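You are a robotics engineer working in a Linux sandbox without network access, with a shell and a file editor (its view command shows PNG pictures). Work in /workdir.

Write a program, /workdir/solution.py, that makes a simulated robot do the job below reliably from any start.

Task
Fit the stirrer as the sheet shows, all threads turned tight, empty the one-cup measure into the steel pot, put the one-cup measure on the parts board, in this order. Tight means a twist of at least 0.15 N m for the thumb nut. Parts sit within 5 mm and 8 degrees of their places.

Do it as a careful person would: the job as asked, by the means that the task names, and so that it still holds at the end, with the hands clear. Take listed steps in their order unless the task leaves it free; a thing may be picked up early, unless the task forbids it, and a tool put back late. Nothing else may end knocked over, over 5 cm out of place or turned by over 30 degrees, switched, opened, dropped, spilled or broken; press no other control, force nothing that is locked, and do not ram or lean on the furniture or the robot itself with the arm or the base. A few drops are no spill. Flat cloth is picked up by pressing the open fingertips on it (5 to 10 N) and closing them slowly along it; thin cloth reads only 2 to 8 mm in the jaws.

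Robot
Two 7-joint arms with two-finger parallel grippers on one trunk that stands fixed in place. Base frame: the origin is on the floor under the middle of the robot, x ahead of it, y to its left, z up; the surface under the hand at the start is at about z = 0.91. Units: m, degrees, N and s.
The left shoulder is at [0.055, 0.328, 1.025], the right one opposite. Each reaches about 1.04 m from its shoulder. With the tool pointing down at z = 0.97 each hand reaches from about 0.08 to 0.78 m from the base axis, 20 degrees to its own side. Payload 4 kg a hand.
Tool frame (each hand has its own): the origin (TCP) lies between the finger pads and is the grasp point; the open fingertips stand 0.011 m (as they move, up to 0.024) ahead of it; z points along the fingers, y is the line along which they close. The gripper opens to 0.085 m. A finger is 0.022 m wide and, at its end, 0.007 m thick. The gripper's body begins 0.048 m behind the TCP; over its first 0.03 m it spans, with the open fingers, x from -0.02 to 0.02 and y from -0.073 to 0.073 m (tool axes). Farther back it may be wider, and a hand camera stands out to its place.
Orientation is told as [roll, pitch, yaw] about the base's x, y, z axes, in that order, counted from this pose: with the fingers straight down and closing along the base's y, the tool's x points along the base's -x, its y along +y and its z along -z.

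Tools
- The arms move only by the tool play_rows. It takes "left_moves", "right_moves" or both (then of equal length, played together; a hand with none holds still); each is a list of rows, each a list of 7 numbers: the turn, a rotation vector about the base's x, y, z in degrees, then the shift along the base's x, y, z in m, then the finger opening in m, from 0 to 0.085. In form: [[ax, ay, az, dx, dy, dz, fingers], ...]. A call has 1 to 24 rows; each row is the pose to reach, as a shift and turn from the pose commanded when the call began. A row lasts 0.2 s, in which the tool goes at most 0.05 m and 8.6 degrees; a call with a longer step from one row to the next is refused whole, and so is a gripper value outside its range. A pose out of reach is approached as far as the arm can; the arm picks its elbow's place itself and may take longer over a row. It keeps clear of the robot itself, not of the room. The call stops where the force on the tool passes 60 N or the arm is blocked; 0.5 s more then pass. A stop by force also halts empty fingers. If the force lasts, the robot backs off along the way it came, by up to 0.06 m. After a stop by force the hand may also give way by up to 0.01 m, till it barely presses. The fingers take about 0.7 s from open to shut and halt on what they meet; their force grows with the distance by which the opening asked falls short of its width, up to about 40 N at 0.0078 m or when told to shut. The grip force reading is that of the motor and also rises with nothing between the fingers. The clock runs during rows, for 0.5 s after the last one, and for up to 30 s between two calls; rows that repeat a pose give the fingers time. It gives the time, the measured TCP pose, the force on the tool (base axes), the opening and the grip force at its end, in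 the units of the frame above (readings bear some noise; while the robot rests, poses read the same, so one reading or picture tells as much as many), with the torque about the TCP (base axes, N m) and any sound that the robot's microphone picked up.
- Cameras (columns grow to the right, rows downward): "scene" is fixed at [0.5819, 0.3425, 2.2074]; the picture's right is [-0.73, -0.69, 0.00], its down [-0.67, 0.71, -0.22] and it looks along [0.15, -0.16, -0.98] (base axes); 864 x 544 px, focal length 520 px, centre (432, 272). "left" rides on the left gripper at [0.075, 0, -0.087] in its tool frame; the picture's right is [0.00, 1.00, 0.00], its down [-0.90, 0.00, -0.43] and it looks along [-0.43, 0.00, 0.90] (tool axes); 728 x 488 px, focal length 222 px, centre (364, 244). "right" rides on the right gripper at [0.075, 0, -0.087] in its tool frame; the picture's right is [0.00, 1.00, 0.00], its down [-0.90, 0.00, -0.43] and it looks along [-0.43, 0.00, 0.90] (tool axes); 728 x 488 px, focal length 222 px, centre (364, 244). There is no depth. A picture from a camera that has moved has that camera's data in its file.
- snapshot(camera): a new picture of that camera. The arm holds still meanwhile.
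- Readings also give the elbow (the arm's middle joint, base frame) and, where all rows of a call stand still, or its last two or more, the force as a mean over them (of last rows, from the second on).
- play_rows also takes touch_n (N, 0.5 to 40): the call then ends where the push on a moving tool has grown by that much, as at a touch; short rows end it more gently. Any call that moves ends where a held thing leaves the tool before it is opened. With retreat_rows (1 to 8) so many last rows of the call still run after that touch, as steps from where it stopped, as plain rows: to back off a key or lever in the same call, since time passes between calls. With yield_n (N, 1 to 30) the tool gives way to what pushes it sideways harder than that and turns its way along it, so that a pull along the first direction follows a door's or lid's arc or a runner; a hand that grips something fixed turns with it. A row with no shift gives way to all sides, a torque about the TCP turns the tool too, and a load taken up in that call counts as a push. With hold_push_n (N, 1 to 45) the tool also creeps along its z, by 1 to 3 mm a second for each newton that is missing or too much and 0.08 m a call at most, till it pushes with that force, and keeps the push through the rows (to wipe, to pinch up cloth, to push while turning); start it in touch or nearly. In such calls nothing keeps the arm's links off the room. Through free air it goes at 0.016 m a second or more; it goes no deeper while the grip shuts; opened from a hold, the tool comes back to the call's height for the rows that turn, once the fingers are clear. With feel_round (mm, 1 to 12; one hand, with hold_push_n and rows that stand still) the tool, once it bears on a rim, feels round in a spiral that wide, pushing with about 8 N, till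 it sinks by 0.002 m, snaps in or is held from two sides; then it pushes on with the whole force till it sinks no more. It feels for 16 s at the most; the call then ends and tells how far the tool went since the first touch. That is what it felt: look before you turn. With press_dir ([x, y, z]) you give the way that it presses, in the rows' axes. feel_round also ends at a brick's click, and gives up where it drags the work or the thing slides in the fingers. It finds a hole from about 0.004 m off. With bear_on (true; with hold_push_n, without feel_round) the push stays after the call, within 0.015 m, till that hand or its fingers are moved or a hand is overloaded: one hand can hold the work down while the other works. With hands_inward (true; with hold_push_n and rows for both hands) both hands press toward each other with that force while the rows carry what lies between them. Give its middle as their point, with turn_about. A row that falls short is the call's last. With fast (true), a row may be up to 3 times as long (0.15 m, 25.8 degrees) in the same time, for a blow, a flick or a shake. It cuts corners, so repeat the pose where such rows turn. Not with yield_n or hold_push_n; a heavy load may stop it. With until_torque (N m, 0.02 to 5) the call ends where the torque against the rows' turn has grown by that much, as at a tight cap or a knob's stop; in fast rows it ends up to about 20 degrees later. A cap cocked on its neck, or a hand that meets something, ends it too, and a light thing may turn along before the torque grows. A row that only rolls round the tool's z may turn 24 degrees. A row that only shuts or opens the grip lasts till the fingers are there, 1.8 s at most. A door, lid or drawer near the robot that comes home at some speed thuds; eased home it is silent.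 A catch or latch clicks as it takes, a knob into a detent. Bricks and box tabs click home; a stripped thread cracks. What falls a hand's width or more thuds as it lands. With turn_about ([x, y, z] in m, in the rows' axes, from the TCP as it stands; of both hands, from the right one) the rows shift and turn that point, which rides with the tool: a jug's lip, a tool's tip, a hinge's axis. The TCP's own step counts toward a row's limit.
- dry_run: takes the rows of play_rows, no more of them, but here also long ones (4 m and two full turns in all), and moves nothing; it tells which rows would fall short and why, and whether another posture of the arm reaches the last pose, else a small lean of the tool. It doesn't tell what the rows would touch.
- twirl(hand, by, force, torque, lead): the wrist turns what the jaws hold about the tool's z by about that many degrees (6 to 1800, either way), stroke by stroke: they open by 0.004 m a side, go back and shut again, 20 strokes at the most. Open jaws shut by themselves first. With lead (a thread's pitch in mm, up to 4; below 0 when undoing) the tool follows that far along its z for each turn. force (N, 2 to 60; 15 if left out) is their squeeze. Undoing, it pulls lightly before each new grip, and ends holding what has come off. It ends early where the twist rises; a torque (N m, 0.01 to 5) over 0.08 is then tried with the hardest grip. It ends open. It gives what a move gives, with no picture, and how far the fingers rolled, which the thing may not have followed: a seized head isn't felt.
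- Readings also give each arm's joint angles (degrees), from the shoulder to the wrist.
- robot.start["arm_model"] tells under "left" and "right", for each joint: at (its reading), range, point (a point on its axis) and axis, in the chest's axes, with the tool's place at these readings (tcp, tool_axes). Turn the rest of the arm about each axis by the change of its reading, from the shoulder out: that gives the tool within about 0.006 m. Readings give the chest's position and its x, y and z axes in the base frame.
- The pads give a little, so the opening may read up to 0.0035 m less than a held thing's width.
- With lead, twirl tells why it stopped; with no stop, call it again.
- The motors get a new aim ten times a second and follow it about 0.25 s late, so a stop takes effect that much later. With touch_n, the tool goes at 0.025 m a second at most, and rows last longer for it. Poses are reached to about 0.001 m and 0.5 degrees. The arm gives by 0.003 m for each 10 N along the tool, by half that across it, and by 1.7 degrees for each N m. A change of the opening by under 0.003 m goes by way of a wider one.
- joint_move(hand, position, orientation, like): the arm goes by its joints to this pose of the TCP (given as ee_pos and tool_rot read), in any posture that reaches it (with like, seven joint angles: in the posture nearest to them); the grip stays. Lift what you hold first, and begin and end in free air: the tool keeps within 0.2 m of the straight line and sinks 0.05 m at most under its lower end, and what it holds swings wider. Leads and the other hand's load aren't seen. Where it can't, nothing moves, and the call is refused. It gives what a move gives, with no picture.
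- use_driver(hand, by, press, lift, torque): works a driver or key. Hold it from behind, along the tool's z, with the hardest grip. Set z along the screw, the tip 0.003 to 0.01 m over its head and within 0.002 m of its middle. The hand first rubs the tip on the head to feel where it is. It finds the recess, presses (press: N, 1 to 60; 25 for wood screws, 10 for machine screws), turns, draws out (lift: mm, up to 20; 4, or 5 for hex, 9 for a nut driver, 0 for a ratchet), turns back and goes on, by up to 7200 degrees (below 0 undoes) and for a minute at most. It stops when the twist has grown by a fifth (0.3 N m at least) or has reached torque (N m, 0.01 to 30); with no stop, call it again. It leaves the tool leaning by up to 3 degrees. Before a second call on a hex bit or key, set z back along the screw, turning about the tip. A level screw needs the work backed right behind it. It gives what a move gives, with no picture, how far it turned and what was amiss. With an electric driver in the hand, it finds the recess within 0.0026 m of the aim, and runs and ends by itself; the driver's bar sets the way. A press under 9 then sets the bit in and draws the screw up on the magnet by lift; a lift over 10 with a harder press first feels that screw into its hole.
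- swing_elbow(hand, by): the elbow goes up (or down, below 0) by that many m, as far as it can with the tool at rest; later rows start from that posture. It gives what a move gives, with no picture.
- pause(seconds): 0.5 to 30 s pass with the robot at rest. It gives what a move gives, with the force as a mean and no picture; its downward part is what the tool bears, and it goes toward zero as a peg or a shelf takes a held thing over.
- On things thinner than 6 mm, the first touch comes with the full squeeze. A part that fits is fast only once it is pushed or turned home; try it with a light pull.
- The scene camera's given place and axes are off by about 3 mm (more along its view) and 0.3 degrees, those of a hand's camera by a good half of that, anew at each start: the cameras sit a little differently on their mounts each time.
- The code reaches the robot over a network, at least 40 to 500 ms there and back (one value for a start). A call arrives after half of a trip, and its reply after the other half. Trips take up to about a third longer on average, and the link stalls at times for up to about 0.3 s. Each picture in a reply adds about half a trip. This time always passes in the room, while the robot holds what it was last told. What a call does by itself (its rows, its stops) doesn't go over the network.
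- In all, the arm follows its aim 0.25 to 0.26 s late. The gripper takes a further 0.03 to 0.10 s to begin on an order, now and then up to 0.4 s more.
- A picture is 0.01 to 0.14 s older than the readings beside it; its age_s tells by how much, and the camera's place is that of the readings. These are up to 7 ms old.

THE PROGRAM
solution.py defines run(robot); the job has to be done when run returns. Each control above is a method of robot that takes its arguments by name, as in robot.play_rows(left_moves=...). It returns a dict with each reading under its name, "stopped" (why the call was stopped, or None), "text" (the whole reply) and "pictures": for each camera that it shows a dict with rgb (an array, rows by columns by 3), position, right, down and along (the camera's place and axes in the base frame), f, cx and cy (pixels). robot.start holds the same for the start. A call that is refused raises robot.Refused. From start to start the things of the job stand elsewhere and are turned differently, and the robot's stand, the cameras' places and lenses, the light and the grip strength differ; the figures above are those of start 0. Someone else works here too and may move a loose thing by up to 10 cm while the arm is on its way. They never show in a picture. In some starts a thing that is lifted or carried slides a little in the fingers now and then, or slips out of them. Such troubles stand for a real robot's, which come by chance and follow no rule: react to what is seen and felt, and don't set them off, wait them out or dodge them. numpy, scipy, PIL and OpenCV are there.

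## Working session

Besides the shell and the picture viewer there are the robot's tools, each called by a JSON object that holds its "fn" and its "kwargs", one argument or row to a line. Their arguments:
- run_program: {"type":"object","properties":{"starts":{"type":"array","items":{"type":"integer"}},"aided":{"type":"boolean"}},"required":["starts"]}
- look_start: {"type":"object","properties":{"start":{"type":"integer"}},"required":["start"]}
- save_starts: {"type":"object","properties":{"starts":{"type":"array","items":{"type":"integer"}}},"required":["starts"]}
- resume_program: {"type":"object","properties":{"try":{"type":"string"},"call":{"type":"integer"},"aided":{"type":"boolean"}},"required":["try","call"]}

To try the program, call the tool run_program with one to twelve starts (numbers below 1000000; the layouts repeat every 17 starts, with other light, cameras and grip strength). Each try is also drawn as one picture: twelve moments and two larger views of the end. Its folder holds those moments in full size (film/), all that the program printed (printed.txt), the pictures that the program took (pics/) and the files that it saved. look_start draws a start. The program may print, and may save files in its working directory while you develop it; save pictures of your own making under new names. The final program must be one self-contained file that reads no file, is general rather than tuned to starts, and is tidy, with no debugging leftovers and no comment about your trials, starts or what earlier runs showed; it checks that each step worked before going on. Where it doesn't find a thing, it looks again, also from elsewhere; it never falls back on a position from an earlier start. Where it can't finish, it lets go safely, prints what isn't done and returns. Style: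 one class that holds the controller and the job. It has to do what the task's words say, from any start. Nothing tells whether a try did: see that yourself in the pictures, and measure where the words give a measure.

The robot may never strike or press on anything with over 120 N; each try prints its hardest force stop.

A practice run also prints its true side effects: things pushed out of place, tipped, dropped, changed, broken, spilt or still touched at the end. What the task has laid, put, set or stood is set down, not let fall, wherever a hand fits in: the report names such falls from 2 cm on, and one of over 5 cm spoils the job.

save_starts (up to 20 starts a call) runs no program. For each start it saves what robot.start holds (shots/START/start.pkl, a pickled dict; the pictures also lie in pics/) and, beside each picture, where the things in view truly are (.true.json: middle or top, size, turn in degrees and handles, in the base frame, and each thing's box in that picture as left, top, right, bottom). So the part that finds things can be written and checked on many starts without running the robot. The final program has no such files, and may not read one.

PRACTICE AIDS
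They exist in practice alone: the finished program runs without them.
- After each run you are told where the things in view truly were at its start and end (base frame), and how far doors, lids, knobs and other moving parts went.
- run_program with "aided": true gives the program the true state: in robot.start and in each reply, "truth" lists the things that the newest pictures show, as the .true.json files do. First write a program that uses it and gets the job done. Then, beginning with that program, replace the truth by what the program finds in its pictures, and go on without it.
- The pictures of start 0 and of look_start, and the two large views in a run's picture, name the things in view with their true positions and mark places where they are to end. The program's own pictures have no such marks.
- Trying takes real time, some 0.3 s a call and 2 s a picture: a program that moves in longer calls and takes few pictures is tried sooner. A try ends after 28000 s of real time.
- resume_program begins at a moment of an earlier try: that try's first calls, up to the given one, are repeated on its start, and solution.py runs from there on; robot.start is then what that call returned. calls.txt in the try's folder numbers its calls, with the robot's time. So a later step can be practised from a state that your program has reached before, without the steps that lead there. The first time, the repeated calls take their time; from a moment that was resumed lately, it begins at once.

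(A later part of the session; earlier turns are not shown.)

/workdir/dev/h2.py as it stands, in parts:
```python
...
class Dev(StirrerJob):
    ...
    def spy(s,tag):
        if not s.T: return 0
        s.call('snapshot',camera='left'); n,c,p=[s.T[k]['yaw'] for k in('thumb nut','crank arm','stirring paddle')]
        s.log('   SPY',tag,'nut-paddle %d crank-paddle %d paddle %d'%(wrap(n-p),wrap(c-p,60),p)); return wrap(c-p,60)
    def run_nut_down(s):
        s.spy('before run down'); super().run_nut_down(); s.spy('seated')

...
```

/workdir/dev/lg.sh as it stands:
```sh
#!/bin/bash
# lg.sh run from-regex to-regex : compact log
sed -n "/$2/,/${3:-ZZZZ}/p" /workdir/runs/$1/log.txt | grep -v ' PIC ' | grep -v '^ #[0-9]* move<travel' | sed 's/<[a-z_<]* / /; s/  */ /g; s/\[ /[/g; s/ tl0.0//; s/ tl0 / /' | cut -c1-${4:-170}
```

{"fn": "run_program", "kwargs": {
  "starts": [117,118,120,122,124,125,128,129,130,131,132,133],
  "aided": true
}}

```text
start 117: the program ran to its end; ended at 748 s after 336 calls; force stops 0; side effects: none; picture: runs/035_start117/film.png
truly, at the start (base frame, m): stirring paddle middle [0.562, -0.033, 0.992], turned -43.0 degrees; stirrer bridge middle [0.638, -0.228, 0.934], turned -88.0 degrees; crank arm middle [0.514, -0.173, 0.94], turned -80.0 degrees; milk thermometer middle [0.542, -0.326, 0.98], turned -88.0 degrees; thumb nut middle [0.534, -0.254, 0.926], turned -88.0 degrees; one-cup measure middle [0.552, 0.246, 0.936], turned -134.0 degrees; steel pot middle [0.861, 0.066, 1.0], turned -64.0 degrees; parts board top [0.566, -0.158, 0.918], turned -88.0 degrees; parts board middle [0.566, -0.158, 0.939], turned -88.0 degrees; kitchen scale tare button middle [0.724, 0.38, 0.929], slid to -0.0 (shut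 0.0, open 0.002); cooker oven dial middle [0.44, 0.63, 0.833], turned to 0.0 degrees (shut 0.0, open 260.0)
truly, at the end (base frame, m): stirrer bridge middle [0.821, 0.151, 1.046], turned 28.0 degrees; crank arm middle [0.832, 0.129, 1.085], turned -64.0 degrees; milk thermometer middle [0.891, 0.189, 1.014], turned -44.0 degrees; thumb nut middle [0.821, 0.151, 1.079], turned -3.0 degrees; one-cup measure middle [0.545, -0.073, 0.944], turned 118.0 degrees; steel pot middle [0.861, 0.065, 1.0], turned -64.0 degrees; parts board top [0.566, -0.158, 0.918], turned -88.0 degrees; parts board middle [0.566, -0.158, 0.939], turned -88.0 degrees; black pot trivet middle [0.82, 0.15, 0.919], turned -90.0 degrees; short whisk middle [0.92, -0.072, 0.937], turned 2.0 degrees; glass milk bottle middle [0.899, -0.198, 1.036], turned -90.0 degrees; milk bottle cap middle [0.899, -0.198, 1.158], turned -90.0 degrees; glass measuring jug middle [0.807, -0.323, 0.968], turned -78.0 degrees; orange bottle cap middle [0.843, -0.727, 1.085], turned 178.0 degrees
truly, parts that move: kitchen scale tare button slides from 0 (shut) to 2 (open) mm: -0 at the start, -0 to -0 on the way, -0 at the end; cooker oven dial turns from 0 (shut) to 260 (open) degrees: 0 at the start, 0 to 0 on the way, 0 at the end; dial turns from 0 (shut) to 355 (open) degrees: 0 at the start, 0 to 0 on the way, 0 at the end; top left drawer unit drawer slides from 0 (shut) to 475 (open) mm: 0 at the start, 0 to 0 on the way, 0 at the end; second left drawer unit drawer slides from 0 (shut) to 475 (open) mm: 0 at the start, 0 to 0 on the way, 0 at the end
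Trouble: the left hand did not get where it should (out of reach).
Done.

start 118: the program ran to its end; ended at 646 s after 298 calls; force stops 0; side effects: none; picture: runs/035_start118/film.png
truly, at the start (base frame, m): stirring paddle middle [0.553, 0.043, 0.992], turned -45.0 degrees; stirrer bridge middle [0.625, -0.153, 0.934], turned -90.0 degrees; crank arm middle [0.503, -0.095, 0.94], turned -82.0 degrees; milk thermometer middle [0.527, -0.248, 0.98], turned -90.0 degrees; thumb nut middle [0.52, -0.177, 0.926], turned -90.0 degrees; one-cup measure middle [0.555, 0.357, 0.936], turned -129.0 degrees; steel pot middle [0.861, 0.166, 1.0], turned -64.0 degrees; parts board top [0.554, -0.082, 0.918], turned -90.0 degrees; parts board middle [0.554, -0.082, 0.939], turned -90.0 degrees; kitchen scale tare button middle [0.724, 0.48, 0.929], slid to -0.0 (shut 0.0, open 0.002)
truly, at the end (base frame, m): stirrer bridge middle [0.821, 0.251, 1.046], turned 27.0 degrees; crank arm middle [0.832, 0.229, 1.085], turned -65.0 degrees; milk thermometer middle [0.892, 0.287, 1.014], turned -42.0 degrees; thumb nut middle [0.822, 0.251, 1.079], turned 0.0 degrees; one-cup measure middle [0.537, 0.005, 0.944], turned 114.0 degrees; steel pot middle [0.862, 0.166, 1.0], turned -64.0 degrees; parts board top [0.554, -0.082, 0.918], turned -90.0 degrees; parts board middle [0.554, -0.082, 0.939], turned -90.0 degrees; black pot trivet middle [0.82, 0.25, 0.919], turned -90.0 degrees; glass milk bottle middle [0.899, -0.098, 1.036], turned -90.0 degrees; short whisk middle [0.92, 0.028, 0.937], turned 2.0 degrees; glass measuring jug middle [0.807, -0.223, 0.968], turned -78.0 degrees; milk bottle cap middle [0.899, -0.098, 1.158], turned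 -90.0 degrees; orange bottle cap middle [0.843, -0.627, 1.085], turned 178.0 degrees; top left drawer unit drawer middle [0.672, 0.322, 0.779], slid to 0.0 (shut 0.0, open 0.475)
truly, parts that move: kitchen scale tare button slides from 0 (shut) to 2 (open) mm: -0 at the start, -0 to -0 on the way, -0 at the end; dial turns from 0 (shut) to 355 (open) degrees: 0 at the start, 0 to 0 on the way, 0 at the end; top left drawer unit drawer slides from 0 (shut) to 475 (open) mm: 0 at the start, 0 to 0 on the way, 0 at the end; left base cupboard door turns from 0 (shut) to 108 (open) degrees: 0 at the start, 0 to 0 on the way, 0 at the end; second left drawer unit drawer slides from 0 (shut) to 475 (open) mm: 0 at the start, 0 to 0 on the way, 0 at the end; cooker oven dial turns from 0 (shut) to 260 (open) degrees: 0 at the start, 0 to 0 on the way, 0 at the end
Trouble: the cup left the fingers.
Done.

start 120: the program ran to its end; ended at 719 s after 293 calls; force stops 0; side effects: none; picture: runs/035_start120/film.png
truly, at the start (base frame, m): stirring paddle middle [0.522, 0.064, 0.992], turned -45.0 degrees; stirrer bridge middle [0.593, -0.133, 0.934], turned -90.0 degrees; crank arm middle [0.471, -0.075, 0.94], turned -82.0 degrees; milk thermometer middle [0.495, -0.228, 0.98], turned -90.0 degrees; thumb nut middle [0.488, -0.157, 0.926], turned -90.0 degrees; one-cup measure middle [0.497, 0.315, 0.936], turned -14.0 degrees; steel pot middle [0.811, 0.166, 1.0], turned -64.0 degrees; parts board top [0.523, -0.061, 0.918], turned -90.0 degrees; parts board middle [0.523, -0.061, 0.939], turned -90.0 degrees; kitchen scale tare button middle [0.674, 0.48, 0.929], slid to -0.0 (shut 0.0, open 0.002); top left drawer unit drawer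 middle [0.622, 0.322, 0.779], slid to 0.0 (shut 0.0, open 0.475); glass measuring jug middle [0.757, -0.223, 0.968], turned -78.0 degrees
truly, at the end (base frame, m): stirrer bridge middle [0.769, 0.251, 1.046], turned 27.0 degrees; crank arm middle [0.78, 0.23, 1.085], turned -65.0 degrees; milk thermometer middle [0.839, 0.288, 1.014], turned -36.0 degrees; thumb nut middle [0.77, 0.251, 1.079], turned 3.0 degrees; one-cup measure middle [0.507, 0.025, 0.944], turned 113.0 degrees; steel pot middle [0.812, 0.165, 1.0], turned -64.0 degrees; parts board top [0.523, -0.061, 0.918], turned -90.0 degrees; parts board middle [0.523, -0.061, 0.939], turned -90.0 degrees; short whisk middle [0.87, 0.028, 0.937], turned 2.0 degrees; orange bottle cap middle [0.793, -0.627, 1.085], turned 178.0 degrees; glass milk bottle middle [0.849, -0.098, 1.036], turned -90.0 degrees; milk bottle cap middle [0.849, -0.098, 1.158], turned -90.0 degrees; glass measuring jug middle [0.757, -0.223, 0.968], turned -78.0 degrees; small milk bottle middle [0.793, -0.627, 1.0], turned 178.0 degrees; orange bottle cap middle [0.84, -0.566, 1.085], turned -128.0 degrees; cream carton middle [0.753, -0.885, 1.026], turned -152.0 degrees
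truly, parts that move: kitchen scale tare button slides from 0 (shut) to 2 (open) mm: -0 at the start, -0 to -0 on the way, -0 at the end; top left drawer unit drawer slides from 0 (shut) to 475 (open) mm: 0 at the start, 0 to 0 on the way, 0 at the end; dial turns from 0 (shut) to 355 (open) degrees: 0 at the start, 0 to 0 on the way, 0 at the end
Done.

start 122: the program crashed; ended at 994 s after 534 calls; force stops 0; side effects: none; picture: runs/035_start122/film.png
truly, at the start (base frame, m): stirring paddle middle [0.512, -0.023, 0.992], turned -43.0 degrees; stirrer bridge middle [0.588, -0.218, 0.934], turned -88.0 degrees; crank arm middle [0.465, -0.163, 0.94], turned -80.0 degrees; milk thermometer middle [0.492, -0.315, 0.98], turned -88.0 degrees; thumb nut middle [0.484, -0.244, 0.926], turned -88.0 degrees; one-cup measure middle [0.497, 0.212, 0.936], turned 174.0 degrees; steel pot middle [0.811, 0.066, 1.0], turned -64.0 degrees; parts board top [0.516, -0.148, 0.918], turned -88.0 degrees; parts board middle [0.516, -0.148, 0.939], turned -88.0 degrees; kitchen scale tare button middle [0.674, 0.38, 0.929], slid to -0.0 (shut 0.0, open 0.002); cooker oven dial middle [0.39, 0.63, 0.833], turned to 0.0 degrees (shut 0.0, open 260.0); glass measuring jug middle [0.757, -0.323, 0.968], turned -78.0 degrees; top left drawer unit drawer middle [0.622, 0.222, 0.779], slid to 0.0 (shut 0.0, open 0.475)
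truly, at the end (base frame, m): stirrer bridge middle [0.768, 0.158, 1.046], turned 27.0 degrees; crank arm middle [0.779, 0.133, 1.08], turned -63.0 degrees; milk thermometer middle [0.492, -0.315, 0.98], turned -88.0 degrees; thumb nut middle [0.689, 0.075, 0.923], turned 70.0 degrees; one-cup measure middle [0.497, 0.212, 0.936], turned 174.0 degrees; steel pot middle [0.811, 0.066, 1.0], turned -64.0 degrees; milk bottle cap middle [0.849, -0.198, 1.158], turned -90.0 degrees; glass milk bottle middle [0.849, -0.198, 1.036], turned -90.0 degrees; short whisk middle [0.87, -0.072, 0.937], turned 2.0 degrees; parts board middle [0.516, -0.148, 0.939], turned -88.0 degrees; orange bottle cap middle [0.793, -0.727, 1.085], turned 178.0 degrees; open sugar bag middle [0.955, 0.02, 0.979], turned -82.0 degrees; small milk bottle middle [0.793, -0.727, 1.0], turned 178.0 degrees; orange bottle cap middle [0.84, -0.666, 1.085], turned -128.0 degrees; glass measuring jug middle [0.757, -0.323, 0.968], turned -78.0 degrees
truly, parts that move: kitchen scale tare button slides from 0 (shut) to 2 (open) mm: -0 at the start, -0 to -0 on the way, -0 at the end; cooker oven dial turns from 0 (shut) to 260 (open) degrees: 0 at the start, 0 to 0 on the way, 0 at the end; top left drawer unit drawer slides from 0 (shut) to 475 (open) mm: 0 at the start, 0 to 0 on the way, 0 at the end; dial turns from 0 (shut) to 355 (open) degrees: 0 at the start, 0 to 0 on the way, 0 at the end
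Trouble: the crank does not go into its place.
Trouble: the crank does not go into its place.
Trouble: the crank does not go into its place.
Trouble: the nut does not go into its place.
Trouble: the nut does not go into its place.
Trouble: the nut does not go into its place.
Trouble: the nut does not go into its place.
Trouble: the nut left the fingers.
Traceback (most recent call last):
  File "solution.py", line 1014, in run
    if RESUME is None: s.run()
                       ~~~~~^^
  File "solution.py", line 939, in run
    self.attempt(self.put_back)
    ~~~~~~~~~~~~^^^^^^^^^^^^^^^
  File "solution.py", line 916, in attempt
    step()
    ~~~~^^
  File "solution.py", line 558, in put_back
    self.travel(place + 0.08 * UP, tool, RIM + (0.2 if self.held[0] == "thermometer" else 0.15))
                                                       ~~~~~~~~~^^^
TypeError: 'NoneType' object is not subscriptable

start 124: the program ran to its end; ended at 689 s after 316 calls; force stops 0; side effects: none; picture: runs/035_start124/film.png
truly, at the start (base frame, m): stirring paddle middle [0.469, 0.163, 0.992], turned -41.0 degrees; stirrer bridge middle [0.551, -0.029, 0.934], turned -86.0 degrees; crank arm middle [0.426, 0.022, 0.94], turned -78.0 degrees; milk thermometer middle [0.459, -0.13, 0.98], turned -86.0 degrees; thumb nut middle [0.448, -0.059, 0.926], turned -86.0 degrees; one-cup measure middle [0.456, 0.379, 0.936], turned -165.0 degrees; steel pot middle [0.761, 0.216, 1.0], turned -64.0 degrees; parts board top [0.477, 0.038, 0.918], turned -86.0 degrees; kitchen scale tare button middle [0.624, 0.53, 0.929], slid to -0.0 (shut 0.0, open 0.002); parts board middle [0.477, 0.038, 0.939], turned -86.0 degrees; glass measuring jug middle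 [0.707, -0.173, 0.968], turned -78.0 degrees; black pot trivet middle [0.72, 0.3, 0.919], turned -90.0 degrees; top left drawer unit drawer middle [0.572, 0.372, 0.779], slid to 0.0 (shut 0.0, open 0.475); short wooden spoon middle [0.71, 0.462, 0.918], turned 0.0 degrees; orange bottle cap middle [0.743, -0.577, 1.085], turned 178.0 degrees
truly, at the end (base frame, m): stirrer bridge middle [0.722, 0.301, 1.046], turned 26.0 degrees; crank arm middle [0.731, 0.28, 1.085], turned -65.0 degrees; milk thermometer middle [0.793, 0.336, 1.014], turned -39.0 degrees; thumb nut middle [0.721, 0.301, 1.079], turned 10.0 degrees; one-cup measure middle [0.456, 0.124, 0.944], turned 120.0 degrees; steel pot middle [0.762, 0.215, 1.0], turned -64.0 degrees; parts board top [0.477, 0.038, 0.918], turned -86.0 degrees; parts board middle [0.477, 0.038, 0.939], turned -86.0 degrees; orange bottle cap middle [0.743, -0.577, 1.085], turned 178.0 degrees; lid middle [0.703, -0.835, 1.141], turned -152.0 degrees; black pot trivet middle [0.72, 0.3, 0.919], turned -90.0 degrees; cream carton middle [0.703, -0.835, 1.026], turned -152.0 degrees; small milk bottle middle [0.743, -0.577, 1.0], turned 178.0 degrees; short whisk middle [0.82, 0.078, 0.937], turned 2.0 degrees; orange bottle cap middle [0.79, -0.516, 1.085], turned -128.0 degrees; glass milk bottle middle [0.799, -0.048, 1.036], turned -90.0 degrees
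truly, parts that move: kitchen scale tare button slides from 0 (shut) to 2 (open) mm: -0 at the start, -0 to -0 on the way, -0 at the end; top left drawer unit drawer slides from 0 (shut) to 475 (open) mm: 0 at the start, 0 to 0 on the way, 0 at the end; dial turns from 0 (shut) to 355 (open) degrees: 0 at the start, 0 to 0 on the way, 0 at the end
Trouble: something is in the way to the crank.
Trouble: something is in the way to the crank.
Done.

start 125: the program ran to its end; ended at 683 s after 291 calls; force stops 0; side effects: none; picture: runs/035_start125/film.png
truly, at the start (base frame, m): stirring paddle middle [0.47, 0.031, 0.992], turned -42.0 degrees; stirrer bridge middle [0.549, -0.163, 0.934], turned -87.0 degrees; crank arm middle [0.424, -0.109, 0.94], turned -79.0 degrees; milk thermometer middle [0.454, -0.262, 0.98], turned -87.0 degrees; thumb nut middle [0.445, -0.19, 0.926], turned -87.0 degrees; one-cup measure middle [0.459, 0.221, 0.936], turned -5.0 degrees; steel pot middle [0.761, 0.166, 1.0], turned -64.0 degrees; parts board top [0.475, -0.094, 0.918], turned -87.0 degrees; parts board middle [0.475, -0.094, 0.939], turned -87.0 degrees; kitchen scale tare button middle [0.624, 0.48, 0.929], slid to -0.0 (shut 0.0, open 0.002); glass measuring jug middle [0.707, -0.223, 0.968], turned -78.0 degrees; top left drawer unit drawer middle [0.572, 0.322, 0.779], slid to 0.0 (shut 0.0, open 0.475); black pot trivet middle [0.72, 0.25, 0.919], turned -90.0 degrees; short wooden spoon middle [0.71, 0.412, 0.918], turned 0.0 degrees; kitchen scale middle [0.71, 0.535, 0.919], turned -90.0 degrees
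truly, at the end (base frame, m): stirrer bridge middle [0.721, 0.248, 1.046], turned 27.0 degrees; crank arm middle [0.732, 0.227, 1.085], turned -65.0 degrees; milk thermometer middle [0.791, 0.284, 1.014], turned -41.0 degrees; thumb nut middle [0.722, 0.249, 1.079], turned 5.0 degrees; one-cup measure middle [0.454, -0.01, 0.944], turned 117.0 degrees; steel pot middle [0.762, 0.165, 1.0], turned -64.0 degrees; parts board top [0.475, -0.094, 0.918], turned -87.0 degrees; parts board middle [0.475, -0.094, 0.939], turned -87.0 degrees; orange bottle cap middle [0.743, -0.627, 1.085], turned 178.0 degrees; lid middle [0.703, -0.885, 1.141], turned -152.0 degrees; small milk bottle middle [0.743, -0.627, 1.0], turned 178.0 degrees; glass milk bottle middle [0.799, -0.098, 1.036], turned -90.0 degrees; glass measuring jug middle [0.707, -0.223, 0.968], turned -78.0 degrees; milk bottle cap middle [0.799, -0.098, 1.158], turned -90.0 degrees; short whisk middle [0.82, 0.028, 0.937], turned 2.0 degrees; orange bottle cap middle [0.79, -0.566, 1.085], turned -128.0 degrees
truly, parts that move: kitchen scale tare button slides from 0 (shut) to 2 (open) mm: -0 at the start, -0 to -0 on the way, -0 at the end; top left drawer unit drawer slides from 0 (shut) to 475 (open) mm: 0 at the start, 0 to 0 on the way, 0 at the end; dial turns from 0 (shut) to 355 (open) degrees: 0 at the start, 0 to 0 on the way, 0 at the end
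Trouble: the left hand did not get where it should (out of reach).
Done.

start 128: the program ran to its end; ended at 583 s after 261 calls; force stops 0; side effects: none; picture: runs/035_start128/film.png
truly, at the start (base frame, m): stirring paddle middle [0.465, 0.077, 0.992], turned -42.0 degrees; stirrer bridge middle [0.545, -0.116, 0.934], turned -87.0 degrees; crank arm middle [0.421, -0.064, 0.94], turned -79.0 degrees; milk thermometer middle [0.451, -0.216, 0.98], turned -87.0 degrees; thumb nut middle [0.441, -0.145, 0.926], turned -87.0 degrees; one-cup measure middle [0.481, 0.32, 0.936], turned -128.0 degrees; steel pot middle [0.761, 0.166, 1.0], turned -64.0 degrees; parts board top [0.472, -0.048, 0.918], turned -87.0 degrees; kitchen scale tare button middle [0.624, 0.48, 0.929], slid to -0.0 (shut 0.0, open 0.002); parts board middle [0.472, -0.048, 0.939], turned -87.0 degrees; glass measuring jug middle [0.707, -0.223, 0.968], turned -78.0 degrees; top left drawer unit drawer middle [0.572, 0.322, 0.779], slid to 0.0 (shut 0.0, open 0.475); black pot trivet middle [0.72, 0.25, 0.919], turned -90.0 degrees; short wooden spoon middle [0.71, 0.412, 0.918], turned 0.0 degrees; kitchen scale middle [0.71, 0.535, 0.919], turned -90.0 degrees
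truly, at the end (base frame, m): stirrer bridge middle [0.721, 0.252, 1.046], turned 28.0 degrees; crank arm middle [0.731, 0.23, 1.085], turned -65.0 degrees; milk thermometer middle [0.793, 0.289, 1.014], turned -40.0 degrees; thumb nut middle [0.721, 0.251, 1.079], turned 4.0 degrees; one-cup measure middle [0.45, 0.04, 0.944], turned 117.0 degrees; steel pot middle [0.762, 0.165, 1.0], turned -64.0 degrees; parts board top [0.472, -0.048, 0.918], turned -87.0 degrees; parts board middle [0.472, -0.048, 0.939], turned -87.0 degrees; orange bottle cap middle [0.743, -0.627, 1.085], turned 178.0 degrees; black pot trivet middle [0.72, 0.25, 0.919], turned -90.0 degrees; lid middle [0.703, -0.885, 1.141], turned -152.0 degrees; small milk bottle middle [0.743, -0.627, 1.0], turned 178.0 degrees; orange bottle cap middle [0.79, -0.566, 1.085], turned -128.0 degrees; short whisk middle [0.82, 0.028, 0.937], turned 2.0 degrees; glass milk bottle middle [0.799, -0.098, 1.036], turned -90.0 degrees; milk bottle cap middle [0.799, -0.098, 1.158], turned -90.0 degrees
truly, parts that move: kitchen scale tare button slides from 0 (shut) to 2 (open) mm: -0 at the start, -0 to -0 on the way, -0 at the end; top left drawer unit drawer slides from 0 (shut) to 475 (open) mm: 0 at the start, 0 to 0 on the way, 0 at the end; dial turns from 0 (shut) to 355 (open) degrees: 0 at the start, 0 to 0 on the way, 0 at the end
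Done.

start 129: the program ran to its end; ended at 615 s after 274 calls; force stops 0; side effects: none; picture: runs/035_start129/film.png
truly, at the start (base frame, m): stirring paddle middle [0.459, 0.025, 0.992], turned -44.0 degrees; stirrer bridge middle [0.531, -0.172, 0.934], turned -89.0 degrees; crank arm middle [0.408, -0.114, 0.94], turned -81.0 degrees; milk thermometer middle [0.433, -0.267, 0.98], turned -89.0 degrees; thumb nut middle [0.426, -0.196, 0.926], turned -89.0 degrees; one-cup measure middle [0.437, 0.307, 0.936], turned 25.0 degrees; steel pot middle [0.761, 0.116, 1.0], turned -64.0 degrees; parts board top [0.46, -0.1, 0.918], turned -89.0 degrees; parts board middle [0.46, -0.1, 0.939], turned -89.0 degrees; kitchen scale tare button middle [0.624, 0.43, 0.929], slid to -0.0 (shut 0.0, open 0.002); glass measuring jug middle [0.707, -0.273, 0.968], turned -78.0 degrees; top left drawer unit drawer middle [0.572, 0.272, 0.779], slid to 0.0 (shut 0.0, open 0.475); short wooden spoon middle [0.71, 0.362, 0.918], turned 0.0 degrees; kitchen scale middle [0.71, 0.485, 0.919], turned -90.0 degrees; black pot trivet middle [0.72, 0.2, 0.919], turned -90.0 degrees
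truly, at the end (base frame, m): stirrer bridge middle [0.72, 0.199, 1.046], turned 27.0 degrees; crank arm middle [0.731, 0.179, 1.085], turned -65.0 degrees; milk thermometer middle [0.792, 0.235, 1.014], turned -46.0 degrees; thumb nut middle [0.721, 0.2, 1.079], turned 0.0 degrees; one-cup measure middle [0.442, -0.015, 0.944], turned 116.0 degrees; steel pot middle [0.762, 0.115, 1.0], turned -64.0 degrees; parts board top [0.46, -0.1, 0.918], turned -89.0 degrees; parts board middle [0.46, -0.1, 0.939], turned -89.0 degrees; orange bottle cap middle [0.743, -0.677, 1.085], turned 178.0 degrees; black pot trivet middle [0.72, 0.2, 0.919], turned -90.0 degrees; small milk bottle middle [0.743, -0.677, 1.0], turned 178.0 degrees; orange bottle cap middle [0.79, -0.616, 1.085], turned -128.0 degrees; short whisk middle [0.82, -0.022, 0.937], turned 2.0 degrees; glass milk bottle middle [0.799, -0.148, 1.036], turned -90.0 degrees; lid middle [0.703, -0.935, 1.141], turned -152.0 degrees; milk bottle cap middle [0.799, -0.148, 1.158], turned -90.0 degrees
truly, parts that move: kitchen scale tare button slides from 0 (shut) to 2 (open) mm: -0 at the start, -0 to -0 on the way, -0 at the end; top left drawer unit drawer slides from 0 (shut) to 475 (open) mm: 0 at the start, 0 to 0 on the way, 0 at the end; dial turns from 0 (shut) to 355 (open) degrees: 0 at the start, 0 to 0 on the way, 0 at the end; cooker oven dial turns from 0 (shut) to 260 (open) degrees: 0 at the start, 0 to 0 on the way, 0 at the end
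Done.

start 130: the program ran to its end; ended at 598 s after 275 calls; force stops 0; side effects: none; picture: runs/035_start130/film.png
truly, at the start (base frame, m): stirring paddle middle [0.524, 0.161, 0.992], turned -43.0 degrees; stirrer bridge middle [0.6, -0.034, 0.934], turned -88.0 degrees; crank arm middle [0.476, 0.022, 0.94], turned -80.0 degrees; milk thermometer middle [0.504, -0.131, 0.98], turned -88.0 degrees; thumb nut middle [0.495, -0.06, 0.926], turned -88.0 degrees; one-cup measure middle [0.524, 0.437, 0.936], turned 112.0 degrees; steel pot middle [0.811, 0.216, 1.0], turned -64.0 degrees; parts board top [0.528, 0.036, 0.918], turned -88.0 degrees; parts board middle [0.528, 0.036, 0.939], turned -88.0 degrees; top left drawer unit drawer middle [0.622, 0.372, 0.779], slid to 0.0 (shut 0.0, open 0.475); glass measuring jug middle [0.757, -0.173, 0.968], turned -78.0 degrees; black pot trivet middle [0.77, 0.3, 0.919], turned -90.0 degrees
truly, at the end (base frame, m): stirrer bridge middle [0.771, 0.299, 1.046], turned 25.0 degrees; crank arm middle [0.78, 0.277, 1.085], turned -65.0 degrees; milk thermometer middle [0.844, 0.333, 1.014], turned -38.0 degrees; thumb nut middle [0.77, 0.298, 1.079], turned 8.0 degrees; one-cup measure middle [0.507, 0.124, 0.944], turned 118.0 degrees; steel pot middle [0.812, 0.215, 1.0], turned -64.0 degrees; parts board top [0.528, 0.036, 0.918], turned -88.0 degrees; parts board middle [0.528, 0.036, 0.939], turned -88.0 degrees; black pot trivet middle [0.77, 0.3, 0.919], turned -90.0 degrees; orange bottle cap middle [0.793, -0.577, 1.085], turned 178.0 degrees; short whisk middle [0.87, 0.078, 0.937], turned 2.0 degrees; lid middle [0.753, -0.835, 1.141], turned -152.0 degrees; glass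 milk bottle middle [0.849, -0.048, 1.036], turned -90.0 degrees; milk bottle cap middle [0.849, -0.048, 1.158], turned -90.0 degrees; cream carton middle [0.753, -0.835, 1.026], turned -152.0 degrees; small milk bottle middle [0.793, -0.577, 1.0], turned 178.0 degrees
truly, parts that move: top left drawer unit drawer slides from 0 (shut) to 475 (open) mm: 0 at the start, 0 to 0 on the way, 0 at the end; dial turns from 0 (shut) to 355 (open) degrees: 0 at the start, 0 to 0 on the way, 0 at the end; kitchen scale tare button slides from 0 (shut) to 2 (open) mm: -0 at the start, -0 to -0 on the way, -0 at the end; cooker oven dial turns from 0 (shut) to 260 (open) degrees: 0 at the start, 0 to 0 on the way, 0 at the end
Done.

start 131: the program ran to its end; ended at 565 s after 274 calls; force stops 0; side effects: none; picture: runs/035_start131/film.png
truly, at the start (base frame, m): stirring paddle middle [0.461, -0.002, 0.992], turned -43.0 degrees; stirrer bridge middle [0.536, -0.197, 0.934], turned -88.0 degrees; crank arm middle [0.413, -0.142, 0.94], turned -80.0 degrees; milk thermometer middle [0.441, -0.294, 0.98], turned -88.0 degrees; thumb nut middle [0.432, -0.223, 0.926], turned -88.0 degrees; one-cup measure middle [0.441, 0.224, 0.936], turned -10.0 degrees; steel pot middle [0.761, 0.116, 1.0], turned -64.0 degrees; parts board top [0.465, -0.127, 0.918], turned -88.0 degrees; parts board middle [0.465, -0.127, 0.939], turned -88.0 degrees; kitchen scale tare button middle [0.624, 0.43, 0.929], slid to -0.0 (shut 0.0, open 0.002); glass measuring jug middle [0.707, -0.273, 0.968], turned -78.0 degrees; top left drawer unit drawer middle [0.572, 0.272, 0.779], slid to 0.0 (shut 0.0, open 0.475); short wooden spoon middle [0.71, 0.362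, 0.918], turned 0.0 degrees; kitchen scale middle [0.71, 0.485, 0.919], turned -90.0 degrees; black pot trivet middle [0.72, 0.2, 0.919], turned -90.0 degrees
truly, at the end (base frame, m): stirring paddle middle [0.722, 0.2, 1.007], turned -54.0 degrees; stirrer bridge middle [0.723, 0.2, 1.046], turned 27.0 degrees; crank arm middle [0.732, 0.179, 1.085], turned -64.0 degrees; milk thermometer middle [0.795, 0.236, 1.014], turned -35.0 degrees; thumb nut middle [0.722, 0.2, 1.079], turned 0.0 degrees; one-cup measure middle [0.441, 0.224, 0.936], turned -10.0 degrees; steel pot middle [0.762, 0.115, 1.0], turned -64.0 degrees; parts board top [0.465, -0.127, 0.918], turned -88.0 degrees; orange bottle cap middle [0.743, -0.677, 1.085], turned 178.0 degrees; parts board middle [0.465, -0.127, 0.939], turned -88.0 degrees; small milk bottle middle [0.743, -0.677, 1.0], turned 178.0 degrees; orange bottle cap middle [0.79, -0.616, 1.085], turned -128.0 degrees; lid middle [0.703, -0.935, 1.141], turned -152.0 degrees; small milk bottle middle [0.79, -0.616, 1.0], turned -128.0 degrees; cream carton middle [0.703, -0.935, 1.026], turned -152.0 degrees
truly, parts that move: kitchen scale tare button slides from 0 (shut) to 2 (open) mm: -0 at the start, -0 to -0 on the way, -0 at the end; top left drawer unit drawer slides from 0 (shut) to 475 (open) mm: 0 at the start, 0 to 0 on the way, 0 at the end; dial turns from 0 (shut) to 355 (open) degrees: 0 at the start, 0 to 0 on the way, 0 at the end
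Trouble: the thermometer left the fingers.
Trouble: the thermometer is not where it was.
Trouble: the thermometer is not where it was.
Trouble: the thermometer is not to be seen.
Not done: put the thermometer in; empty the measure into the pot; put the measure on the parts board.

start 132: the program ran to its end; ended at 675 s after 270 calls; force stops 0; side effects: none; picture: runs/035_start132/film.png
truly, at the start (base frame, m): stirring paddle middle [0.458, 0.064, 0.992], turned -46.0 degrees; stirrer bridge middle [0.525, -0.134, 0.934], turned -91.0 degrees; crank arm middle [0.404, -0.073, 0.94], turned -83.0 degrees; milk thermometer middle [0.425, -0.227, 0.98], turned -91.0 degrees; thumb nut middle [0.42, -0.155, 0.926], turned -91.0 degrees; one-cup measure middle [0.5, 0.33, 0.936], turned 89.0 degrees; steel pot middle [0.761, 0.166, 1.0], turned -64.0 degrees; parts board top [0.456, -0.061, 0.918], turned -91.0 degrees; parts board middle [0.456, -0.061, 0.939], turned -91.0 degrees; kitchen scale tare button middle [0.624, 0.48, 0.929], slid to -0.0 (shut 0.0, open 0.002); glass measuring jug middle [0.707, -0.223, 0.968], turned -78.0 degrees; top left drawer unit drawer middle [0.572, 0.322, 0.779], slid to 0.0 (shut 0.0, open 0.475); black pot trivet middle [0.72, 0.25, 0.919], turned -90.0 degrees; short wooden spoon middle [0.71, 0.412, 0.918], turned 0.0 degrees; kitchen scale middle [0.71, 0.535, 0.919], turned -90.0 degrees
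truly, at the end (base frame, m): stirrer bridge middle [0.719, 0.25, 1.046], turned 27.0 degrees; crank arm middle [0.73, 0.229, 1.085], turned -64.0 degrees; milk thermometer middle [0.79, 0.286, 1.014], turned -44.0 degrees; thumb nut middle [0.72, 0.25, 1.079], turned 4.0 degrees; one-cup measure middle [0.44, 0.022, 0.944], turned 115.0 degrees; steel pot middle [0.762, 0.165, 1.0], turned -64.0 degrees; parts board top [0.456, -0.061, 0.918], turned -91.0 degrees; parts board middle [0.456, -0.061, 0.939], turned -91.0 degrees; orange bottle cap middle [0.743, -0.627, 1.085], turned 178.0 degrees; lid middle [0.703, -0.885, 1.141], turned -152.0 degrees; small milk bottle middle [0.743, -0.627, 1.0], turned 178.0 degrees; orange bottle cap middle [0.79, -0.566, 1.085], turned -128.0 degrees; black pot trivet middle [0.72, 0.25, 0.919], turned -90.0 degrees; cream carton middle [0.703, -0.885, 1.026], turned -152.0 degrees; short whisk middle [0.82, 0.028, 0.937], turned 2.0 degrees; glass milk bottle middle [0.799, -0.098, 1.036], turned -90.0 degrees
truly, parts that move: kitchen scale tare button slides from 0 (shut) to 2 (open) mm: -0 at the start, -0 to -0 on the way, -0 at the end; top left drawer unit drawer slides from 0 (shut) to 475 (open) mm: 0 at the start, 0 to 0 on the way, 0 at the end; dial turns from 0 (shut) to 355 (open) degrees: 0 at the start, 0 to 0 on the way, 0 at the end
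Done.

start 133: the program ran to its end; ended at 145 s after 58 calls; force stops 0; side effects: none; picture: runs/035_start133/film.png
truly, at the start (base frame, m): stirring paddle middle [0.511, -0.099, 0.992], turned -46.0 degrees; stirrer bridge middle [0.576, -0.298, 0.934], turned -91.0 degrees; crank arm middle [0.455, -0.236, 0.94], turned -83.0 degrees; milk thermometer middle [0.475, -0.39, 0.98], turned -91.0 degrees; thumb nut middle [0.47, -0.318, 0.926], turned -91.0 degrees; one-cup measure middle [0.53, 0.211, 0.936], turned -120.0 degrees; steel pot middle [0.811, 0.016, 1.0], turned -64.0 degrees; parts board top [0.508, -0.224, 0.918], turned -91.0 degrees; parts board middle [0.508, -0.224, 0.939], turned -91.0 degrees; kitchen scale tare button middle [0.674, 0.33, 0.929], slid to -0.0 (shut 0.0, open 0.002); cooker oven dial middle [0.39, 0.58, 0.833], turned to 0.0 degrees (shut 0.0, open 260.0); glass measuring jug middle [0.757, -0.373, 0.968], turned -78.0 degrees; kitchen scale middle [0.76, 0.385, 0.919], turned -90.0 degrees
truly, at the end (base frame, m): stirring paddle middle [0.771, 0.101, 1.007], turned -64.0 degrees; stirrer bridge middle [0.576, -0.298, 0.934], turned -91.0 degrees; crank arm middle [0.455, -0.236, 0.94], turned -83.0 degrees; milk thermometer middle [0.475, -0.39, 0.98], turned -91.0 degrees; thumb nut middle [0.47, -0.318, 0.926], turned -91.0 degrees; one-cup measure middle [0.53, 0.211, 0.936], turned -120.0 degrees; steel pot middle [0.811, 0.016, 1.0], turned -64.0 degrees; parts board top [0.508, -0.224, 0.918], turned -91.0 degrees; parts board middle [0.508, -0.224, 0.939], turned -91.0 degrees; glass measuring jug middle [0.757, -0.373, 0.968], turned -78.0 degrees; milk bottle cap middle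 [0.849, -0.248, 1.158], turned -90.0 degrees; glass milk bottle middle [0.849, -0.248, 1.036], turned -90.0 degrees; short whisk middle [0.87, -0.122, 0.937], turned 2.0 degrees; orange bottle cap middle [0.793, -0.777, 1.085], turned 178.0 degrees; orange bottle cap middle [0.84, -0.716, 1.085], turned -128.0 degrees; latex finger cot middle [0.916, -0.449, 0.916], turned -28.0 degrees
truly, parts that move: kitchen scale tare button slides from 0 (shut) to 2 (open) mm: -0 at the start, -0 to -0 on the way, -0 at the end; cooker oven dial turns from 0 (shut) to 260 (open) degrees: 0 at the start, 0 to 0 on the way, 0 at the end; dial turns from 0 (shut) to 355 (open) degrees: 0 at the start, 0 to 0 on the way, 0 at the end
Trouble: the left hand did not get where it should (out of reach).
Trouble: the left hand did not get where it should (out of reach).
Trouble: the left hand did not get where it should (out of reach).
Trouble: the left hand did not get where it should (out of reach).
Not done: lay the bridge over the shaft; put the crank on; start the thumb nut; tighten the nut; centre the stirrer; put the thermometer in; empty the measure into the pot; put the measure on the parts board.
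```

```bash
cd /workdir; for s in 117 118 120 124 125 128 129 130 131 132; do f=runs/035_start$s/log.txt; echo -n "$s: "; grep -E 'SPY|> twist' $f | sed 's/.*SPY //; s/nut-paddle //; s/ crank-paddle /,/; s/ paddle /,/; s/.*> twist the torque.*\[/STOP[/; s/.*> twist None.*\[/NO[/; s/ *0\. *\].*/]/; s/before run down/b/; s/  */ /g' | tr '\n' ';'; grep -E 'grain' $f | sed 's/.*sc/ grain /; s/ sh.*//' | tr '\n' ' '; echo; done
```

```text
117: b -5,0,-62;seated 63,-10,-67;NO[10.5 0.29];b 54,-10,-69;seated 54,-10,-64; > twist stopped in row 15 (left hand): the torque grew by the amount asked; the commanded pose is now the measured one [10.5 0.26];tight 52,-11,-63;aligned 52,-10,-54;b 52,-10,-44;seated 52,-10,-45;NO[10.5 0.29];b 50,-11,-48;seated 49,-11,-45; > twist stopped in row 10 (left hand): the torque grew by the amount asked; the commanded pose is now the measured one [10.5 0.26];tight 50,-10,-46;aligned 50,-11,-53;nudged 49,-11,-43;eased 51,-10,-43; grain 1.26 
118: b 3,0,-63;seated 66,-9,-63; > twist stopped in row 18 (left hand): the torque grew by the amount asked; the commanded pose is now the measured one [15. 0.38];tight 51,-9,-63;aligned 51,-9,-56;nudged 51,-8,-46;eased 56,-9,-43; grain 1.87 
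120: b 1,0,-62;seated 66,-10,-62; > twist stopped in row 18 (left hand): the torque grew by the amount asked; the commanded pose is now the measured one [15. 0.38];tight 50,-11,-62;aligned 51,-10,-55;nudged 50,-11,-45;eased 57,-10,-44; grain 1.79 
124: b 9,0,-64;seated 73,-10,-62; > twist stopped in row 14 (left hand): the torque grew by the amount asked; the commanded pose is now the measured one [10.5 0.29];tight 64,-10,-62;aligned 64,-10,-55;nudged 64,-10,-45;eased 64,-10,-45; grain 1.38 
125: b 5,0,-64;seated 66,-10,-63; > twist stopped in row 17 (left hand): the torque grew by the amount asked; the commanded pose is now the measured one [15. 0.38];tight 53,-11,-63;aligned 53,-10,-55;nudged 53,-10,-45;eased 60,-10,-44; grain 1.94 
128: b 4,0,-63;seated 66,-10,-61; > twist stopped in row 18 (left hand): the torque grew by the amount asked; the commanded pose is now the measured one [15. 0.38];tight 54,-11,-61;aligned 54,-10,-55;nudged 54,-10,-45;eased 58,-10,-44; grain 2.18 
129: b -4,0,-62;seated 61,-10,-67; > twist stopped in row 19 (left hand): the torque grew by the amount asked; the commanded pose is now the measured one [11.565 0.3113];tight 51,-10,-68;aligned 51,-10,-56;nudged 51,-10,-46;eased 56,-9,-46; grain 1.52 
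130: b 8,1,-64;seated 73,-10,-68; > twist stopped in row 18 (left hand): the torque grew by the amount asked; the commanded pose is now the measured one [10.845 0.2969];tight 61,-10,-68;aligned 61,-10,-55;nudged 61,-11,-44;eased 63,-10,-44; grain 1.84 
131: b -2,-1,-63;seated 65,-10,-63;NO[13.95 0.359];b 51,-10,-63;seated 51,-10,-59; > twist stopped in row 15 (left hand): the torque grew by the amount asked; the commanded pose is now the measured one [14.13 0.3326];tight 50,-10,-58;aligned 50,-11,-54;nudged 50,-11,-44;eased 54,-10,-44;
132: b 0,0,-63;seated 66,-10,-63; > twist stopped in row 18 (left hand): the torque grew by the amount asked; the commanded pose is now the measured one [12.465 0.3293];tight 52,-10,-64;aligned 52,-11,-55;nudged 52,-11,-45;eased 58,-10,-44; grain 1.44 
```

```bash
cd /workdir; dev/lg.sh 035_start122 '== fit_crank' '== start_nut' 150 | grep -vE 'settle|move t' | head -24;  dev/lg.sh 035_start122 '== fit_crank' '== start_nut' 150 | tail -8; dev/lg.sh 035_start122 '== fit_paddle' '== fit_crank' 150 | grep -E '>|lower|fit_br' | tail -14
```

```text
== fit_crank from call 52
 > shaft [0.7691 0.1506 1.062 ] y0.0 sc0.76 sh0.94 TRUE [0.771 0.15 ] y-63 z0.933-1.081
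 > hex [0.7691 0.1506 1.062 ] y-63.6 sc0.00 sh0.00 TRUE [0.771 0.15 ] y-63 z0.933-1.081
 > crank [0.4676 -0.1846 0.926 ] y-81.1 sc0.80 sh0.86 TRUE [0.4689 -0.1854] y-80 z0.918-0.962
 > crank [0.4659 -0.1848 0.926 ] y-80.5 sc0.87 sh1.00 TRUE [0.4689 -0.1854] y-80 z0.918-0.962
 #60 lower t143 [0.4603 -0.186 0.9618] az9.3 tl48.2 F [0.2, 1.3, -0.1] T -0.02 w 0.0454
 > crank [0.4664 -0.1847 0.926 ] y-79.7 sc0.62 sh0.77 TRUE [0.4689 -0.1854] y-80 z0.918-0.962
 #63 fingers t146 [0.4612 -0.1857 0.9608] az9.4 tl47.7 F [0.4, 0.3, -1.0] T 0.03 w 0.0235
 > held crank [0.7889 0.1087 1.1201] y-63.7 tl1.0 sc0.00 sh0.89 TRUE [0.792 0.1096] y-64 z1.106-1.150
 > pot [0.7668 0.1489 1.0509] y0.0 sc0.00 sh0.62 TRUE [0.7696 0.1509] y-64 z0.928-1.072
 #70 lower t164 [0.7863 0.1067 1.1055] az25.5 tl46.9 F [-0.2, 0.0, 0.8] T 0.03 w 0.0235 stopped in row 21 TOUCH
 #73 lower t171 [0.7862 0.1073 1.1059] az25.6 tl46.8 F [-0.1, 1.1, 0.8] T 0.0 w 0.0235 stopped in row 20 TOUCH
 #77 lower t180 [0.7861 0.1084 1.1054] az25.4 tl46.6 F [0.0, 0.2, 1.3] T 0.01 w 0.0235 stopped in row 21 TOUCH
 #83 lower t193 [0.7857 0.1074 1.1064] az25.5 tl46.6 F [-0.9, -0.1, 0.9] T -0.02 w 0.0235 stopped in row 19 TOUCH
 #87 lower t202 [0.7865 0.1071 1.1067] az25.5 tl47.0 F [0.4, 0.0, 0.7] T 0.0 w 0.0235 stopped in row 19 TOUCH
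 #90 lower t209 [0.7868 0.1071 1.1062] az25.5 tl46.6 F [0.2, 0.0, 0.9] T -0.03 w 0.0235 stopped in row 20 TOUCH
 #94 lower t218 [0.7874 0.1094 1.1061] az25.5 tl47.0 F [-0.7, -0.1, 1.0] T 0.0 w 0.0235 stopped in row 19 TOUCH
 #101 lower t232 [0.7862 0.1091 1.1067] az25.5 tl46.9 F [0.5, 0.4, 0.3] T -0.02 w 0.0235 stopped in row 20 TOUCH
 #105 lower t241 [0.7845 0.1086 1.1059] az25.6 tl46.5 F [0.6, 0.3, -0.3] T -0.02 w 0.0235 stopped in row 21 TOUCH
 #108 lower t248 [0.7846 0.1069 1.1059] az25.5 tl47.0 F [0.2, 0.2, 0.0] T -0.02 w 0.0235 stopped in row 19 TOUCH
 #111 lower t255 [0.7866 0.1058 1.1063] az25.6 tl46.9 F [0.4, 0.6, -0.4] T 0.03 w 0.0235 stopped in row 19 TOUCH
 #115 lower t265 [0.785 0.1054 1.1058] az25.5 tl46.5 F [-0.2, 0.2, 0.7] T -0.01 w 0.0235 stopped in row 20 TOUCH
 #118 lower t272 [0.7867 0.1059 1.1056] az25.5 tl47.0 F [-0.6, -0.6, 0.7] T -0.01 w 0.0238 stopped in row 20 TOUCH
!! fit_crank RuntimeError('the crank does not go into its place')
 #278 move t610 [0.788 0.1077 1.119 ] az22.5 tl48.3 F [-0.9, 0.5, -1.4] T -0.02 w 0.0231
 #279 move t612 [0.7885 0.1095 1.1204] az22.5 tl47.8 F [0.0, -0.6, -0.4] T -0.01 w 0.0231
 #280 settle t614 [0.7875 0.1085 1.1198] az22.4 tl47.8 F [-0.3, 1.0, 0.1] T 0.02 w 0.0231
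 #281 lower t619 [0.7876 0.1085 1.1003] az22.5 tl47.7 F [-0.2, 0.2, -1.7] T 0.02 w 0.0231 stopped in row 23 TOUCH
 #282 fingers t620 [0.7872 0.109 1.1017] az22.5 tl47.8 F [-0.1, 0.5, 0.3] T 0.0 w 0.0449
 #283 move t622 [0.7868 0.1085 1.1357] az22.5 tl47.8 F [0.4, -0.5, -0.4] T -0.03 w 0.0449
 truth:
== start_nut from call 283
 > pot [0.7683 0.1514 1.0509] y0.0 sc0.00 sh0.78 TRUE [0.7696 0.1509] y-64 z0.928-1.072
 #26 lower t66 [0.7677 0.1497 1.073 ] az-14.4 tl40.1 F [-0.5, -0.4, -0.5] T -0.02 w 0.0122
 #27 lower t68 [0.7668 0.1493 1.0486] az-14.3 tl40.0 F [0.2, 0.1, -0.1] T 0.0 w 0.0122
 #28 lower t72 [0.7674 0.1495 1.0357] az-14.3 tl40.1 F [0.3, -1.1, 0.9] T 0.05 w 0.0122 stopped in row 18 TOUCH
== fit_bridge from call 30
 > shaft [0.7682 0.1501 1.062 ] y0.0 sc0.76 sh0.90 TRUE [0.77 0.149] y-63 z0.933-1.081
 > bridge [0.5883 -0.2177 0.944 ] y91.5 sc0.74 sh0.78 TRUE [0.588 -0.218] y-88 z0.924-0.944
 > bridge [0.5889 -0.2169 0.944 ] y91.5 sc0.66 sh0.95 TRUE [0.588 -0.218] y-88 z0.924-0.944
 #38 lower t96 [0.5913 -0.2171 0.9536] az-88.5 tl39.8 F [0.0, 0.3, -0.4] T 0.02 w 0.0602
 > bridge [0.589 -0.2165 0.944 ] y91.5 sc0.59 sh0.94 TRUE [0.588 -0.218] y-88 z0.924-0.944
 > held bridge [0.7694 0.1507 1.1318] y-152.8 tl1.3 sc0.00 sh0.83 TRUE [0.771 0.151] y27 z1.110-1.130
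 > pot [0.7678 0.1493 1.0509] y0.0 sc0.00 sh0.56 TRUE [0.7696 0.1509] y-64 z0.928-1.072
 #49 lower t119 [0.7695 0.1497 1.0782] az27.1 tl39.1 F [-0.3, 0.0, -1.2] T 0.02 w 0.0342
 #50 lower t124 [0.7702 0.1492 1.0642] az27.2 tl39.5 F [-0.1, 0.7, 0.6] T 0.03 w 0.0342 stopped in row 18 TOUCH
```

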